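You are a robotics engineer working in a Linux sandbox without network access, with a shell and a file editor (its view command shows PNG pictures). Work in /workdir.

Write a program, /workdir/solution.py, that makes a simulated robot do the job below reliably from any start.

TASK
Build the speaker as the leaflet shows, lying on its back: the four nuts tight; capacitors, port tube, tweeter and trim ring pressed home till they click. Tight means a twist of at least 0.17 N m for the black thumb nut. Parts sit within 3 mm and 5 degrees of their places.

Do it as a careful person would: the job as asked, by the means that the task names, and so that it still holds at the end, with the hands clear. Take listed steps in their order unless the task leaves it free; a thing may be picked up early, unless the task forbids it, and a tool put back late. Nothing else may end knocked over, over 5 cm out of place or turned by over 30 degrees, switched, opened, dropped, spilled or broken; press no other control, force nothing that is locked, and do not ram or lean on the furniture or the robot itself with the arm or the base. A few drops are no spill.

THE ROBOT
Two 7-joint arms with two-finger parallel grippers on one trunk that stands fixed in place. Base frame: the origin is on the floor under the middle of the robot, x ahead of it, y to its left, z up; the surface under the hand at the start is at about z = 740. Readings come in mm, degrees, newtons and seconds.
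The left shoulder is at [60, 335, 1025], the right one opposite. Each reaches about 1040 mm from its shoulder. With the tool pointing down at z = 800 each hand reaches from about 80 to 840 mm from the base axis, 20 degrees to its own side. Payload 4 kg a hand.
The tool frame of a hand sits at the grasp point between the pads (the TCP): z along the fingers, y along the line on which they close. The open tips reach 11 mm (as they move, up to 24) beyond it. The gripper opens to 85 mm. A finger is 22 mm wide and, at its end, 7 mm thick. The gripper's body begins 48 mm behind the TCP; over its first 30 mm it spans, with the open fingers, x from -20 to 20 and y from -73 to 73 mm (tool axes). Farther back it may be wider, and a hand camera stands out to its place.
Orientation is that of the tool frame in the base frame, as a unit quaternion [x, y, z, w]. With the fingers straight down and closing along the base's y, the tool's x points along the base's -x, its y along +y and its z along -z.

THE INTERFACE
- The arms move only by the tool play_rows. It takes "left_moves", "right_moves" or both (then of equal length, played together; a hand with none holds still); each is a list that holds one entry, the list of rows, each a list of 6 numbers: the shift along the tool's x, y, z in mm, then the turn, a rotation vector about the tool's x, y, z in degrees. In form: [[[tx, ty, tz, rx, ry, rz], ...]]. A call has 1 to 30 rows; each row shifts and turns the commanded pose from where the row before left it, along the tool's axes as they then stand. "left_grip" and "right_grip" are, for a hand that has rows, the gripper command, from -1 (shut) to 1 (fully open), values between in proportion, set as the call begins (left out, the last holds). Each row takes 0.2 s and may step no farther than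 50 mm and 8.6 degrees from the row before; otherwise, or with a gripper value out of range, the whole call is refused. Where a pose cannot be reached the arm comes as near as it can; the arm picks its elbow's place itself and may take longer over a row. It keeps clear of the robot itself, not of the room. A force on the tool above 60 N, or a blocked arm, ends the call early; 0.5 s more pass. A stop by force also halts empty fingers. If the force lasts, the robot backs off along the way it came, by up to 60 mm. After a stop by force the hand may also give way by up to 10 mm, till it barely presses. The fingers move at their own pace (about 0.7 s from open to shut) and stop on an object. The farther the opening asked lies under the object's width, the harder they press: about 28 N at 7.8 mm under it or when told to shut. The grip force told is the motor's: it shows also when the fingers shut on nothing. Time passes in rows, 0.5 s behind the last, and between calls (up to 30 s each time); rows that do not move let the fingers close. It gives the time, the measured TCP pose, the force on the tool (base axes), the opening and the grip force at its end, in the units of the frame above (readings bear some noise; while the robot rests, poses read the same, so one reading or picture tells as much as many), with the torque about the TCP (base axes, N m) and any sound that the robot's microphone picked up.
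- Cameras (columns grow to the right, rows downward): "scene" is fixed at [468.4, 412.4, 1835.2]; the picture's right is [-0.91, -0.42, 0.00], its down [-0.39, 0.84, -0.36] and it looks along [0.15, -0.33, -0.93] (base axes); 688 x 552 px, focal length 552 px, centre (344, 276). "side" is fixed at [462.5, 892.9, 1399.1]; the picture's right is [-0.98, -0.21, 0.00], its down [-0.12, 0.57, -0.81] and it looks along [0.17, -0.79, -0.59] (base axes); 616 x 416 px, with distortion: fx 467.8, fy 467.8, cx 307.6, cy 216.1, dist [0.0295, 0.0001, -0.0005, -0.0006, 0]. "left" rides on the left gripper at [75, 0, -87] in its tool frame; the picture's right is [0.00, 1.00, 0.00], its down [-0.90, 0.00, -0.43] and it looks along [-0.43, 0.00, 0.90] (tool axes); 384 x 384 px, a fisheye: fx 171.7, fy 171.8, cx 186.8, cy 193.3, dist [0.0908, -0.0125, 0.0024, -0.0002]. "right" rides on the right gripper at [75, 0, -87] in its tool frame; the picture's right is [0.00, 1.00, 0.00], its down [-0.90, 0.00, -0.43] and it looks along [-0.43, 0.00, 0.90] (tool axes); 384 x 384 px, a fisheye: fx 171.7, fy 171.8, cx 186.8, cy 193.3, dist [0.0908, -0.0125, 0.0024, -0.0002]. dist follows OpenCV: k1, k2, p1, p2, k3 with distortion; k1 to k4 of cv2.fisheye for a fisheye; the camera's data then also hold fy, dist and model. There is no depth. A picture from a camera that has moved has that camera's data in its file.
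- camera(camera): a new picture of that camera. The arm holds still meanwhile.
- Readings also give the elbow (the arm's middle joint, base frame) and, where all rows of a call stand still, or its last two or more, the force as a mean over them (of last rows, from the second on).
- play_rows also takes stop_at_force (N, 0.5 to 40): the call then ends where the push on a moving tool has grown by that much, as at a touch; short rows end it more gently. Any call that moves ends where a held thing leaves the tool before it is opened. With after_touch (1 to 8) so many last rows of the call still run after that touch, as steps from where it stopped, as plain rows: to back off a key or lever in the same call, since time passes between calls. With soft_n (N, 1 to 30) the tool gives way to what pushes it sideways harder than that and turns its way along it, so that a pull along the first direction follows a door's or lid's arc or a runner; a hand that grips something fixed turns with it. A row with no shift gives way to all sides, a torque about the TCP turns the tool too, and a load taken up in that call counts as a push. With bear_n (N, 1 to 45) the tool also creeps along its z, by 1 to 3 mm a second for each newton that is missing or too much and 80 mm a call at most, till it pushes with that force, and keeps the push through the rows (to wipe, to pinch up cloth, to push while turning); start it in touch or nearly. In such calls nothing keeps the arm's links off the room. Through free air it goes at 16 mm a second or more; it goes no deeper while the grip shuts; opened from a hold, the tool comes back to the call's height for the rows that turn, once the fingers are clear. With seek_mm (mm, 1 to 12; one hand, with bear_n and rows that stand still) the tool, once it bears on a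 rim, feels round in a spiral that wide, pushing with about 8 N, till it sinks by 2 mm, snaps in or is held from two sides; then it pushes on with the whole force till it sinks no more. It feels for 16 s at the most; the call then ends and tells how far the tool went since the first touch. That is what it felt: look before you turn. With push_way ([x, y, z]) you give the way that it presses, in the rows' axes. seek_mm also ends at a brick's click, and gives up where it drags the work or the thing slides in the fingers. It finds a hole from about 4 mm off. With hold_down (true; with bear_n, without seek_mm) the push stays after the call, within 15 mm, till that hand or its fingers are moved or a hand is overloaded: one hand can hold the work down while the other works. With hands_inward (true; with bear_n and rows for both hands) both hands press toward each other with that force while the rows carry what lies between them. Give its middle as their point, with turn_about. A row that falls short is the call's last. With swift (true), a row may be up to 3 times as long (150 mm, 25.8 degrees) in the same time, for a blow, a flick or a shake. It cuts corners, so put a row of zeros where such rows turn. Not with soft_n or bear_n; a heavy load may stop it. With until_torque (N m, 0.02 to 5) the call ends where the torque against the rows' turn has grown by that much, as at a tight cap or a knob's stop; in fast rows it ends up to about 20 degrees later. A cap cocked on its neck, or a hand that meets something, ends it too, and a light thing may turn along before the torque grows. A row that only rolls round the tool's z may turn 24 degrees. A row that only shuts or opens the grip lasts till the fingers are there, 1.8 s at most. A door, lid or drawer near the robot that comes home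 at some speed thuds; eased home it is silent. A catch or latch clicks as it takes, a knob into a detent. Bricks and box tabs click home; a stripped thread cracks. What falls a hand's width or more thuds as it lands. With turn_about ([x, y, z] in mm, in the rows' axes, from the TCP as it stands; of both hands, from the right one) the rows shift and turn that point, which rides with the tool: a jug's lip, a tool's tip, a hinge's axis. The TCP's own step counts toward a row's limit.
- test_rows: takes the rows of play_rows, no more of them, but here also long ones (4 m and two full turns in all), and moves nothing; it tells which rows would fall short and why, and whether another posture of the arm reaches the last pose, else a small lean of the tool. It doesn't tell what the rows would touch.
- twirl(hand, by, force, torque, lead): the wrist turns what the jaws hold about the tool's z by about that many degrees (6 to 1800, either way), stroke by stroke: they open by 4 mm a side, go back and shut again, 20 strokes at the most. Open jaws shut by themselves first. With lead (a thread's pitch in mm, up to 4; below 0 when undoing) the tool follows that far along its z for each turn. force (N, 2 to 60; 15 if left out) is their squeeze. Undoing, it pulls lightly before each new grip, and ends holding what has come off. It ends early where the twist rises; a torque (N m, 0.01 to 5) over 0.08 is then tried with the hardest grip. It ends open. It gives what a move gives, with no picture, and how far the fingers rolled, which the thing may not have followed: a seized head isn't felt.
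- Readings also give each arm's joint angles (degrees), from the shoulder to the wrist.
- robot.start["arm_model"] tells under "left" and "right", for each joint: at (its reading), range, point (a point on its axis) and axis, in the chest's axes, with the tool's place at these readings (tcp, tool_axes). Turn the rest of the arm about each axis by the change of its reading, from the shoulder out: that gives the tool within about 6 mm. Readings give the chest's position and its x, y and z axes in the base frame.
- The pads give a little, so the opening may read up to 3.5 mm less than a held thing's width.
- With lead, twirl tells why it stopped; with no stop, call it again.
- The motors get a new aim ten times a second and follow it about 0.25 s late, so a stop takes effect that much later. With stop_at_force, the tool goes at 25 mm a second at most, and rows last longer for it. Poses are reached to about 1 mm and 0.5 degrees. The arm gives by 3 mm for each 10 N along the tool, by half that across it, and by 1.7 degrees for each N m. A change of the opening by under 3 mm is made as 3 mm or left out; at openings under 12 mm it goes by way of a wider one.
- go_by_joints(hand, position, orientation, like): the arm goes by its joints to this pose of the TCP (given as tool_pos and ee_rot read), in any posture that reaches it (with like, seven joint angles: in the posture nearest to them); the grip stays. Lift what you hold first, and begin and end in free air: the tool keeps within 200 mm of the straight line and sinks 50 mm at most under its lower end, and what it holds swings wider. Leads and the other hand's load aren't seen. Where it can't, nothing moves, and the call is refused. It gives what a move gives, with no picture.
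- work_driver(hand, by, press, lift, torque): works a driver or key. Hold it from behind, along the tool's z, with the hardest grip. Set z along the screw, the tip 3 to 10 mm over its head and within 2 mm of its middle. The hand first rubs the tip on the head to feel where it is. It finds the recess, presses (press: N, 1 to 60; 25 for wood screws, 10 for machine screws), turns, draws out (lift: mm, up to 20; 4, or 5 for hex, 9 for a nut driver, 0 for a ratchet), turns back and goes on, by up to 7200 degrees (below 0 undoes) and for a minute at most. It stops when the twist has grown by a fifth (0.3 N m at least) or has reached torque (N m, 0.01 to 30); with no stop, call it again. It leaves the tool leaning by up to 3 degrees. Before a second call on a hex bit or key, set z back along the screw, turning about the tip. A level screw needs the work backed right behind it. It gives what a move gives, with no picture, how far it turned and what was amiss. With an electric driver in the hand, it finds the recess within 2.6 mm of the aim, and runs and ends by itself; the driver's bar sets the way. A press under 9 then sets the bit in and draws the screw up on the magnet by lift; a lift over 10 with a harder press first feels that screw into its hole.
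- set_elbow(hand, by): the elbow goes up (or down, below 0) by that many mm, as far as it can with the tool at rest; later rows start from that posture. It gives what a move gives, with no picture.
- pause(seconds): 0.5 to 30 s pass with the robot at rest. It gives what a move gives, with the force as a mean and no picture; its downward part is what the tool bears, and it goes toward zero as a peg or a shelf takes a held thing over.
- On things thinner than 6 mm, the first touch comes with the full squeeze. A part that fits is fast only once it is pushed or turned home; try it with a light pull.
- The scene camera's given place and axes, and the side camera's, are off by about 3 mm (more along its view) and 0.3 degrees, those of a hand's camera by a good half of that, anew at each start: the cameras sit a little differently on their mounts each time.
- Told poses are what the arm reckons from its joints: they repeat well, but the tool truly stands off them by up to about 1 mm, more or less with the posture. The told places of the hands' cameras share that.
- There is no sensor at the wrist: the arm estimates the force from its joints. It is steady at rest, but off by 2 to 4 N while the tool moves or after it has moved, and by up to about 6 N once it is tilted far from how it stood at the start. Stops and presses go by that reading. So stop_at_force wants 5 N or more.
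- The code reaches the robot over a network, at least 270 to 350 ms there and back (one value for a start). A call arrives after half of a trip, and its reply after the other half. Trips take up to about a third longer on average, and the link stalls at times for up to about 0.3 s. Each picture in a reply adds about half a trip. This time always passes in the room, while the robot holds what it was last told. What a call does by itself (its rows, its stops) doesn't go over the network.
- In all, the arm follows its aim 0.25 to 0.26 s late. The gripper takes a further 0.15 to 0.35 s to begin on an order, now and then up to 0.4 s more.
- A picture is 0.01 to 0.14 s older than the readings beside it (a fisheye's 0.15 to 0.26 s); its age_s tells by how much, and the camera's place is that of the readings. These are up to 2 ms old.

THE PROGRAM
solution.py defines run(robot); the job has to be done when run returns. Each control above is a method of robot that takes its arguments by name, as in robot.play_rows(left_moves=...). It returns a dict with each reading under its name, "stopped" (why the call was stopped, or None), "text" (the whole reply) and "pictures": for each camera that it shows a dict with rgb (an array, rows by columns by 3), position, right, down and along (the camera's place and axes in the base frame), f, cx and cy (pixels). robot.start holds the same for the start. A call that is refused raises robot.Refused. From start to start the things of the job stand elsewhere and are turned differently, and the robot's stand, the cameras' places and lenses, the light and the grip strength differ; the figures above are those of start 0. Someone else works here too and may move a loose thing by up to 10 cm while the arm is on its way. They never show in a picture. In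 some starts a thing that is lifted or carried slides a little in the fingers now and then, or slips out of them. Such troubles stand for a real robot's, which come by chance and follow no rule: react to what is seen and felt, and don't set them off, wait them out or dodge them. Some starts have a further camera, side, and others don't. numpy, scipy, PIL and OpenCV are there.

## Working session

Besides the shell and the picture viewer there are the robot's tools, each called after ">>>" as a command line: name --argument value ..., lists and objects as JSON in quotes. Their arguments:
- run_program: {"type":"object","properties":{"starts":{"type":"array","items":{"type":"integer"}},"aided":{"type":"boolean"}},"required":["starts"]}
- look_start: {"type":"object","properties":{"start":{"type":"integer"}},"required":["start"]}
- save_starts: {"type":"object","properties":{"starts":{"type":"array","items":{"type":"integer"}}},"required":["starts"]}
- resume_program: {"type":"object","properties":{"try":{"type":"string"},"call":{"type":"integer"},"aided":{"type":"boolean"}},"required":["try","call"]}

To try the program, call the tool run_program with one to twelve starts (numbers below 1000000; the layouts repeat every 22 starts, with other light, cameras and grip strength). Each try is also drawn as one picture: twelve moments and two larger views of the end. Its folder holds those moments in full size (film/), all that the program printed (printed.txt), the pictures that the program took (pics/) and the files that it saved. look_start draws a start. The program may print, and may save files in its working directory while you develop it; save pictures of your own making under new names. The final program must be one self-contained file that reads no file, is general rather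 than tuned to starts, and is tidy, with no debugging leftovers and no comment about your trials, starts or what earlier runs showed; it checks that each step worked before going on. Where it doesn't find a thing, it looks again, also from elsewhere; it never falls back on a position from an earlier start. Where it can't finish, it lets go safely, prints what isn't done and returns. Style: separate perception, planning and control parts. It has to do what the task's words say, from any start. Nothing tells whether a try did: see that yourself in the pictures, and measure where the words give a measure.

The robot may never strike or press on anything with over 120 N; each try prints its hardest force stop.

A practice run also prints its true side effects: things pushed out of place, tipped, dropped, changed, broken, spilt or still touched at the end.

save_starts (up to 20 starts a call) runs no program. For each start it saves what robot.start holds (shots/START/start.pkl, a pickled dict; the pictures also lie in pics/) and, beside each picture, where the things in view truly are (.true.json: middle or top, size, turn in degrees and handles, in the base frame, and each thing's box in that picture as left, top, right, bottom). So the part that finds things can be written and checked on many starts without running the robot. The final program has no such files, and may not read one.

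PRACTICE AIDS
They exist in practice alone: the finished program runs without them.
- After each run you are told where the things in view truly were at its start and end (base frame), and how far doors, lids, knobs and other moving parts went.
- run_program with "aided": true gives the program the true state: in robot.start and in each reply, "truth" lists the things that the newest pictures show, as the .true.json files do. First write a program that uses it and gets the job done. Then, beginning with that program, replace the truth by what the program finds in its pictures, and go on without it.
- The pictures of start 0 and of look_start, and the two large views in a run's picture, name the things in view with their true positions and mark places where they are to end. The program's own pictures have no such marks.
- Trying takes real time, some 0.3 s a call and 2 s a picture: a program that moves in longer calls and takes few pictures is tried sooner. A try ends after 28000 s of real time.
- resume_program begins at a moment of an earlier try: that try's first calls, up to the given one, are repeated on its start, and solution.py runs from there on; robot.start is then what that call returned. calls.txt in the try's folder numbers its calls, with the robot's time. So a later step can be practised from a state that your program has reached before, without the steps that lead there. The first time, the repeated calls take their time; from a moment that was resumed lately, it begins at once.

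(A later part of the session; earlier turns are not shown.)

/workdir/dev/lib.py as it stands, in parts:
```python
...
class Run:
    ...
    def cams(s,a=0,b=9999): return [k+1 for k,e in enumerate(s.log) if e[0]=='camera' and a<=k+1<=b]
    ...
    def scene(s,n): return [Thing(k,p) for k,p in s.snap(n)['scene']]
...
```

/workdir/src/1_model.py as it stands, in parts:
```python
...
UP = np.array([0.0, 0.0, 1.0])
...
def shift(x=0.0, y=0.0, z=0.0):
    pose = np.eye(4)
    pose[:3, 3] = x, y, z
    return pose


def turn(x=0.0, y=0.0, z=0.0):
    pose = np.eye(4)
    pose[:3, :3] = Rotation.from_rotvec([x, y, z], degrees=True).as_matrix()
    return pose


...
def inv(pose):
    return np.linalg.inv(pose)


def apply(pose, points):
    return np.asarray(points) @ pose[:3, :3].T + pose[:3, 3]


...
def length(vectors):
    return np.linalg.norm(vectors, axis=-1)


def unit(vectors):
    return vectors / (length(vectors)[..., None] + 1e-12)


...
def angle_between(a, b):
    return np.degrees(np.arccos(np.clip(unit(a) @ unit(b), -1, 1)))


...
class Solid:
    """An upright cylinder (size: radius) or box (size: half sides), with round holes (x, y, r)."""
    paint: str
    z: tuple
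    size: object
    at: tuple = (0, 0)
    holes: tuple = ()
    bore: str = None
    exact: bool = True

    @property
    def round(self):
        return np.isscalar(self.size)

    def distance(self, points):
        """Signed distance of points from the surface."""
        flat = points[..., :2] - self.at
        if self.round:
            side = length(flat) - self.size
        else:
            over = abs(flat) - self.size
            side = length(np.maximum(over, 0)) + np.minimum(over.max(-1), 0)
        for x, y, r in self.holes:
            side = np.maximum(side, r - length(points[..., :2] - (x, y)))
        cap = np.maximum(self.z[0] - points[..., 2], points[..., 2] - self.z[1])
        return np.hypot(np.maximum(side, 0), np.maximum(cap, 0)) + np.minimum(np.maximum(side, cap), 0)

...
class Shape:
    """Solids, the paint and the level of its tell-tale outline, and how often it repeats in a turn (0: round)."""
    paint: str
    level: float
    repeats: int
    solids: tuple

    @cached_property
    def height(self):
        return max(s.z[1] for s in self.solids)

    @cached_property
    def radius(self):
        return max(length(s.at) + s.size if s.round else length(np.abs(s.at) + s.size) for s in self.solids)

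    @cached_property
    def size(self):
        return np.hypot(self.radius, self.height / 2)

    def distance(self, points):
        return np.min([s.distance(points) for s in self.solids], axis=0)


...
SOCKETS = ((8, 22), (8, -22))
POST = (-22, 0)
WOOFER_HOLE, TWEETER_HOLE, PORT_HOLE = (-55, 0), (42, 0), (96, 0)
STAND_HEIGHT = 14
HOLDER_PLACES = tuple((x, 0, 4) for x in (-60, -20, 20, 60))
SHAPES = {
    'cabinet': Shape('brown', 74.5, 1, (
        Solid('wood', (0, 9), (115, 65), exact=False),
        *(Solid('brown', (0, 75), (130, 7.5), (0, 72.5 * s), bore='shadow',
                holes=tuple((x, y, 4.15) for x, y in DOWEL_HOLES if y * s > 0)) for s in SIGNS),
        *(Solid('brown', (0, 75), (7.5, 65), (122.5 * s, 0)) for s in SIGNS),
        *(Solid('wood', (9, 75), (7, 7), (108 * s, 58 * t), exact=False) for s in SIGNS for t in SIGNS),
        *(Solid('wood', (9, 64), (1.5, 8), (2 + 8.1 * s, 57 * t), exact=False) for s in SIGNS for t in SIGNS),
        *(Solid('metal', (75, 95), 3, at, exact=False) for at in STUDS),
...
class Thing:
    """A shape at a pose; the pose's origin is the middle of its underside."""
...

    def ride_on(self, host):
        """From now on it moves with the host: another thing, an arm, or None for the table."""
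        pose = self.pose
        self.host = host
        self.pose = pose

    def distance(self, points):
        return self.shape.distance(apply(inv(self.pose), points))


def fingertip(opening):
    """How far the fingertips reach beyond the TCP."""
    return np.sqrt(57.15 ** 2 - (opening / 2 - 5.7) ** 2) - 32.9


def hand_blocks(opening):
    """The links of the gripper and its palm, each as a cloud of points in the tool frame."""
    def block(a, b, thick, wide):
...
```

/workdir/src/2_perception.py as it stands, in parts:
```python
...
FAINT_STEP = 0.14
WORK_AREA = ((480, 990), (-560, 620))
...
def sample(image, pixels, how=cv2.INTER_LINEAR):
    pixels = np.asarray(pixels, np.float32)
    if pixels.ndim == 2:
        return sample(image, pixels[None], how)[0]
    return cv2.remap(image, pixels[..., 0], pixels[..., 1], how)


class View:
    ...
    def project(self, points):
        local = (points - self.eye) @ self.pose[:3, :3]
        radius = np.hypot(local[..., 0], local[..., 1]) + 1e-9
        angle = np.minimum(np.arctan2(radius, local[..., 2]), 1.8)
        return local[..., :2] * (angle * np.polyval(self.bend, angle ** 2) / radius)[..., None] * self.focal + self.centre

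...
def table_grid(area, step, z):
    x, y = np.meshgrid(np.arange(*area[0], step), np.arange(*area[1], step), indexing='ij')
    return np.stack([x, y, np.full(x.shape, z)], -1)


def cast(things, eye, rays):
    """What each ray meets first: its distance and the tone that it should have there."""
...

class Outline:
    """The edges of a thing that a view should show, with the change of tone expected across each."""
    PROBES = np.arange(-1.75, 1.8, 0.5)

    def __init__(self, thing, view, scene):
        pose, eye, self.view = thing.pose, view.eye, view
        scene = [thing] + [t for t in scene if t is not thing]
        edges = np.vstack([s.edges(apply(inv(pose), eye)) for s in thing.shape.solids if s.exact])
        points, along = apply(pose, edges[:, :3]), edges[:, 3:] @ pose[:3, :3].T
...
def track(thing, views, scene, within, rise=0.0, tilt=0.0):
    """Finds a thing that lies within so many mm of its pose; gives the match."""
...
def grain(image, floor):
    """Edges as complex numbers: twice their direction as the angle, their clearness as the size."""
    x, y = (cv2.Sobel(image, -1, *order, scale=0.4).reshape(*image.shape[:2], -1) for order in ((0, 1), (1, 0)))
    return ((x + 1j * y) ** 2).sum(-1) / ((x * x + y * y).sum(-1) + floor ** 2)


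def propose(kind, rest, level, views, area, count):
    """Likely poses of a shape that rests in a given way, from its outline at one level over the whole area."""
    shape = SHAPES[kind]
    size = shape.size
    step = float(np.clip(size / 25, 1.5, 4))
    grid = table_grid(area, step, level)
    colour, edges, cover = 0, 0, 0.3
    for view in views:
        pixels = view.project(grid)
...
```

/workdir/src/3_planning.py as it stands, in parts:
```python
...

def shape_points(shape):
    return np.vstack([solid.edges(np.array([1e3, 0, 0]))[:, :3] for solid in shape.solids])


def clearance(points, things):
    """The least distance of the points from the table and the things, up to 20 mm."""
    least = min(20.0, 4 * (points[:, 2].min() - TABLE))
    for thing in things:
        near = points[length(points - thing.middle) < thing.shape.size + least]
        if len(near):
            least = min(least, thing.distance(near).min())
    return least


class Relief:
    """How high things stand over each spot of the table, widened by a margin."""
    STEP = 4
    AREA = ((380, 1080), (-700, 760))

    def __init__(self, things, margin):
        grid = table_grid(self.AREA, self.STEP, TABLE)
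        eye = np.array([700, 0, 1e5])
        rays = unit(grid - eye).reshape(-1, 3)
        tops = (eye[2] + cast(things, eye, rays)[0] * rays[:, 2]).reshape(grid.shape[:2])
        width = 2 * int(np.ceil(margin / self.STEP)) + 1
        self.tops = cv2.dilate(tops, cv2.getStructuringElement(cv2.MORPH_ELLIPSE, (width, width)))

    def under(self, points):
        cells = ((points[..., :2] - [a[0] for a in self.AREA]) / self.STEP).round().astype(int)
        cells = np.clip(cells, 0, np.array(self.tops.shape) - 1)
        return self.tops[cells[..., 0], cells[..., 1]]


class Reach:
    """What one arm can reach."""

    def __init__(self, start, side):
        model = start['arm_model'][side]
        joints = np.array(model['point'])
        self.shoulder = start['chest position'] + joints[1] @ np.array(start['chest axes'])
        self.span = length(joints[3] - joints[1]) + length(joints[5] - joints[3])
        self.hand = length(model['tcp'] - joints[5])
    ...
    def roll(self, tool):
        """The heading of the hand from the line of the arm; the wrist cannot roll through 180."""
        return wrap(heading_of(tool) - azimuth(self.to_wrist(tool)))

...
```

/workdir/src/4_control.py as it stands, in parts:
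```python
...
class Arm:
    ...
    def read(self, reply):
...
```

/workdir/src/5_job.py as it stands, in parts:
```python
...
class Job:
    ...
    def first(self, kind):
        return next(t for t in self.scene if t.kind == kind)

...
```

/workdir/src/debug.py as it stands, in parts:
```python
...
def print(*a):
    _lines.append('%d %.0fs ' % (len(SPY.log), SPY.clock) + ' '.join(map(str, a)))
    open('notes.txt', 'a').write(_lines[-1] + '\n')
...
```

View /workdir/pics/a.png

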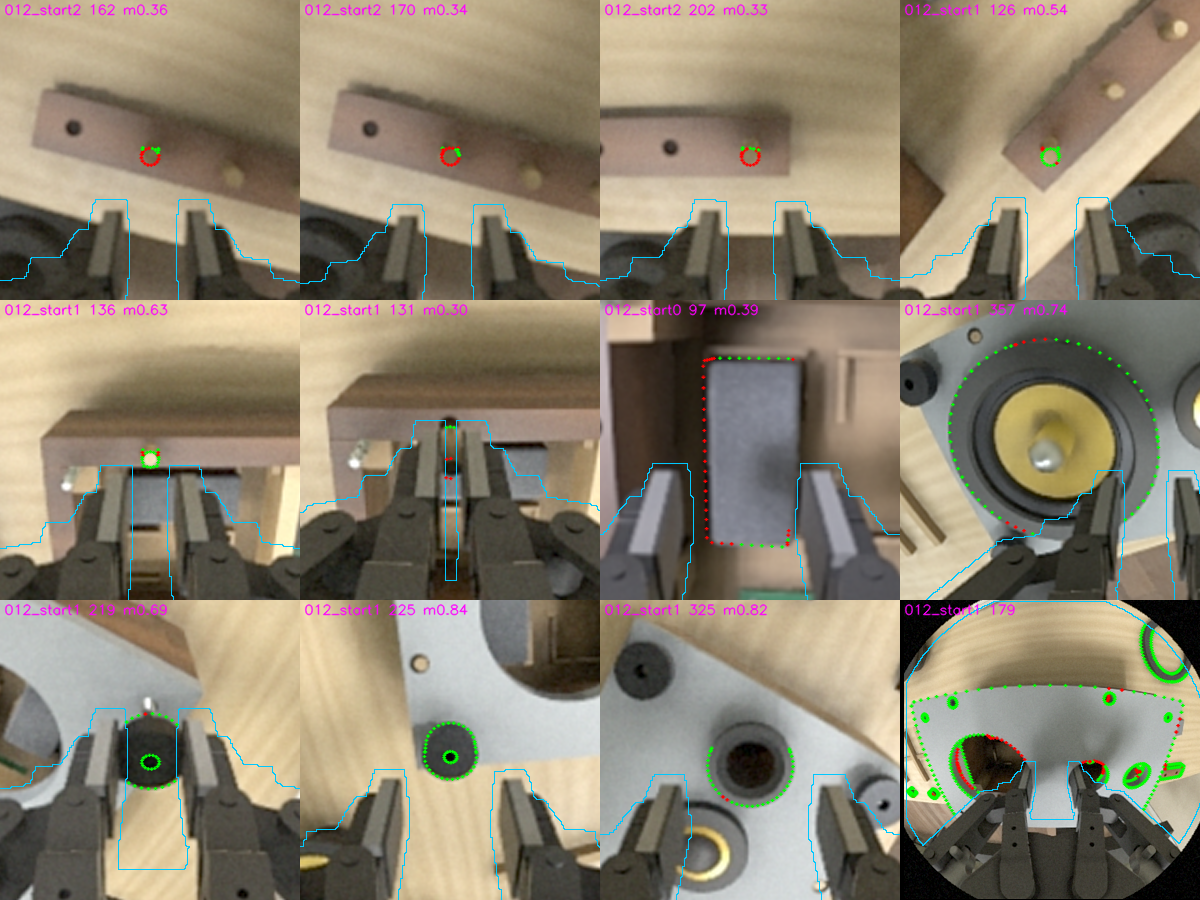

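```bash
cd /workdir; python3 - <<'E'
p='src/1_model.py';s=open(p).read()
s=s.replace("""    def distance(self, points):
        return np.min([s.distance(points) for s in self.solids], axis=0)
""","""    @cached_property
    def points(self):
        return np.vstack([solid.edges(np.array([1e3, 0, 0]))[:, :3] for solid in self.solids])

    def distance(self, points):
        return np.min([s.distance(points) for s in self.solids], axis=0)

    def resting(self, attitude):
        \"\"\"Its pose when it lies turned that way on the plane z = 0, with its middle over the origin.\"\"\"
        middle = apply(attitude, [0, 0, self.height / 2])
        return shift(*-middle[:2], -apply(attitude, self.points)[:, 2].min()) @ attitude
""")
s=s.replace("""    def ride_on(self""","""    @property
    def points(self):
        return apply(self.pose, self.shape.points)

    @property
    def tilt(self):
        return angle_between(self.pose[:3, 2], UP)

    def ride_on(self""")
s=s.replace("""        return self.shape.distance(apply(inv(self.pose), points))
""","""        return self.shape.distance(apply(inv(self.pose), points))

    def overlap(self, other):
        \"\"\"How deep the two would lie in each other.\"\"\"
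        if length(self.middle - other.middle) > self.shape.size + other.shape.size:
            return 0.0
        cores = [(t.middle + share * (t.points - t.middle), o) for t, o in ((self, other), (other, self)) for share in (1, 0.6)]
        return -min(o.distance(points[t.distance(points) < 0.5]).min(initial=0)
                    for (points, o), t in zip(cores, (self, self, other, other)))
""")
s=s.replace("Solid('wood', (9, 64), (1.5, 8), (2 + 8.1 * s, 57 * t), exact=False)","Solid('wood', (9, 66), (1.5, 8), (BRACE_SLOT + 8.1 * s, 57 * t), exact=False)")
s=s.replace("POST = (-22, 0)\n","POST = (-22, 0)\nBRACE_SLOT = 2.8\n")
open(p,'w').write(s)

p='src/3_planning.py';s=open(p).read()
a=s.index('class Relief');b=s.index('class Reach');relief=s[a:b];s=s[:a]+s[b:]
a=s.index('def shape_points');b=s.index('def clearance');s=s[:a]+s[b:]
open(p,'w').write(s)

p='src/2_perception.py';s=open(p).read()
s=s.replace("class Outline:",relief+"class Outline:")
a=s.index('def propose(')
s=s[:a]+'''def top_view(paint, grid, views, scene):
    """How much the points of a grid look like the paint, and the edges there, over all views that show them."""
    colour, edges, cover = 0, 0, 0.3
    for view in views:
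        pixels, sights = view.project(grid), grid[1::3, 1::3] - view.eye
        depth = cast(scene, view.eye, unit(sights).reshape(-1, 3))[0].reshape(sights.shape[:2])
        shown = cv2.resize((depth > length(sights) - 1).astype(np.float32), grid.shape[1::-1])
        weight = cv2.erode(sample(view.free, pixels), np.ones((3, 3))) * shown * unit(view.eye - grid)[..., 2] ** 2
        likeness = sample(view.likeness(paint), pixels)
        plain = cv2.erode(likeness, np.ones((3, 3))) if paint == 'wood' else 1
        colour = colour + weight * likeness
        edges = edges + weight * plain * grain(sample(view.tones, pixels), FAINT_STEP)
        cover = cover + weight
    return colour / cover, edges / cover


def propose(shape, rest, views, scene, area, ground):
    """Likely poses, best first, of a shape that rests in a given way on the ground (a height for each point)."""
    upright = abs(rest[2, 2]) > 0.9
    level = apply(rest, [0, 0, shape.level if upright else shape.height / 2])[2]
    step = float(np.clip(shape.size / 25, 1.5, 4))
    grid = table_grid(area, step, 0.0)
    grid[..., 2] = ground(grid) + level
    half = int(shape.size / step) + 5
    padded = [fft.next_fast_len(n + 2 * half) for n in grid.shape[:2]]

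    def spectrum(image):
        return fft.fft2(image.astype(np.complex64), padded)

    colour, edges = map(spectrum, top_view(shape.paint, grid, views, scene))
    patch = table_grid([(-half * step, (half + 0.5) * step)] * 2, step, level)
    sweep_to = 1 if upright and not shape.repeats else 360 / max(shape.repeats, 1)
    best, spin = np.full(grid.shape[:2], -1.0, np.float32), np.zeros(grid.shape[:2])
    for angle in np.arange(0, sweep_to, np.degrees(2 * step / shape.size)):
        local = apply(inv(turn(z=angle) @ rest), patch)
        inside = np.any([s.distance(local) < 0 for s in shape.solids if s.paint == shape.paint], 0).astype(np.float32)
        around = (cv2.dilate(inside, np.ones((7, 7))) - inside) * (shape.paint != 'wood')
        rim = grain(cv2.GaussianBlur(inside, (0, 0), 0.6), 2.0)
        answer = edges * spectrum(rim / abs(rim).sum()).conj()
        answer += colour * spectrum(inside / inside.sum() - around / max(around.sum(), 1)).conj()
        score = np.roll(fft.ifft2(answer).real, (half, half), (0, 1))[:len(best), :best.shape[1]]
        spin[score > best], best = angle, np.maximum(best, score)
    peaks = np.argwhere(best >= cv2.dilate(best, np.ones((7, 7))))
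    peaks = peaks[np.argsort(-best[tuple(peaks.T)])[:60]]
    return [(best[i, j], shift(*grid[i, j] - level * UP) @ turn(z=spin[i, j]) @ rest) for i, j in peaks]


def detect(kind, views, scene, count, ground, area=WORK_AREA, attitude=np.eye(4)):
    """The likeliest things of a kind that are not in the scene yet, as (merit, thing), best first."""
    shape, found = SHAPES[kind], []
    for score, pose in propose(shape, shape.resting(attitude), views, scene, area, ground):
        thing = Thing(kind, pose)
        if all(thing.overlap(other) < 3 for other in scene + [t for _, t in found]):
            found.append((track(thing, views, scene, 3) + score / 2, thing))
        if len(found) == count + 3:
            break
    return sorted(found, key=lambda f: -f[0])[:count]

'''
open(p,'w').write(s)
E
cd dev; cat > t2.py <<'E'
from lib import *
KIT=(('baffle', 1), ('woofer', 1), ('ring', 1), ('board', 1), ('holder', 1), ('pad', 2), ('tweeter', 1),('port', 1), ('coil', 1), ('nut', 4), ('capacitor', 2), ('brace', 1))
for name in sys.argv[1:]:
    r=Run(name);V=[r.view(c) for c in r.cams()[:6]];scene=r.scene(30)[:1];out=[];t0=time.time()
    for kind,count in KIT:
        f=detect(kind,V,scene,count+1,lambda g:740+14*(kind=='baffle'))
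        scene+=[t for _,t in f[:count]]
        if kind=='baffle': scene.append(Thing('stand',scene[-1].pose@shift(z=-14)))
        out.append(kind[:4]+' '+'/'.join('%.2f'%m for m,_ in f[count-1:]))
    print(name[-3:],'%.0fs'%(time.time()-t0),' '.join(out))
E
export OMP_NUM_THREADS=1 OPENBLAS_NUM_THREADS=1; python3 t2.py 012_start{0,1,2} & python3 t2.py 012_start{4,9,14}; wait
```

```text
rt0 11s baff 1.05/0.29 woof 1.42/0.69 ring 1.59/0.48 boar 1.21/0.60 hold 1.08/0.60 pad 1.05/0.51 twee 1.53/0.66 port 1.40/0.53 coil 1.20/0.73 nut 1.26/0.43 capa 1.01/0.49 brac 1.32/0.90
rt1 10s baff 1.05/0.26 woof 1.46/0.62 ring 1.55/0.47 boar 1.07/0.58 hold 1.15/0.61 pad 1.10/0.45 twee 1.45/0.79 port 1.59/0.53 coil 1.25/0.72 nut 1.25/0.45 capa 0.93/0.42 brac 1.33/0.80
rt2 10s baff 1.08/0.28 woof 1.41/0.64 ring 1.54/0.28 boar 1.14/0.52 hold 1.09/0.63 pad 1.04/0.48 twee 1.52/0.69 port 1.35/0.56 coil 1.24/0.74 nut 1.30/0.45 capa 0.90/0.32 brac 1.28/0.70
rt4 12s baff 1.00/0.28 woof 1.51/0.60 ring 1.49/0.42 boar 1.23/0.60 hold 1.11/0.55 pad 1.12/0.54 twee 1.45/0.69 port 1.56/0.57 coil 1.24/0.74 nut 1.30/0.48 capa 0.85/0.42 brac 1.12/0.82
rt9 11s baff 1.07/0.28 woof 1.47/0.60 ring 1.43/0.54 boar 1.15/0.54 hold 1.12/0.51 pad 1.03/0.51 twee 1.42/0.71 port 1.46/0.53 coil 1.31/0.75 nut 1.17/0.38 capa 0.87/0.36 brac 1.20/0.73
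t14 10s baff 1.05/0.33 woof 1.49/0.55 ring 1.51/0.45 boar 1.18/0.55 hold 1.10/0.68 pad 1.12/0.52 twee 1.52/0.68 port 1.39/0.57 coil 1.25/0.71 nut 1.34/0.45 capa 0.96/0.58 brac 1.26/0.76
```

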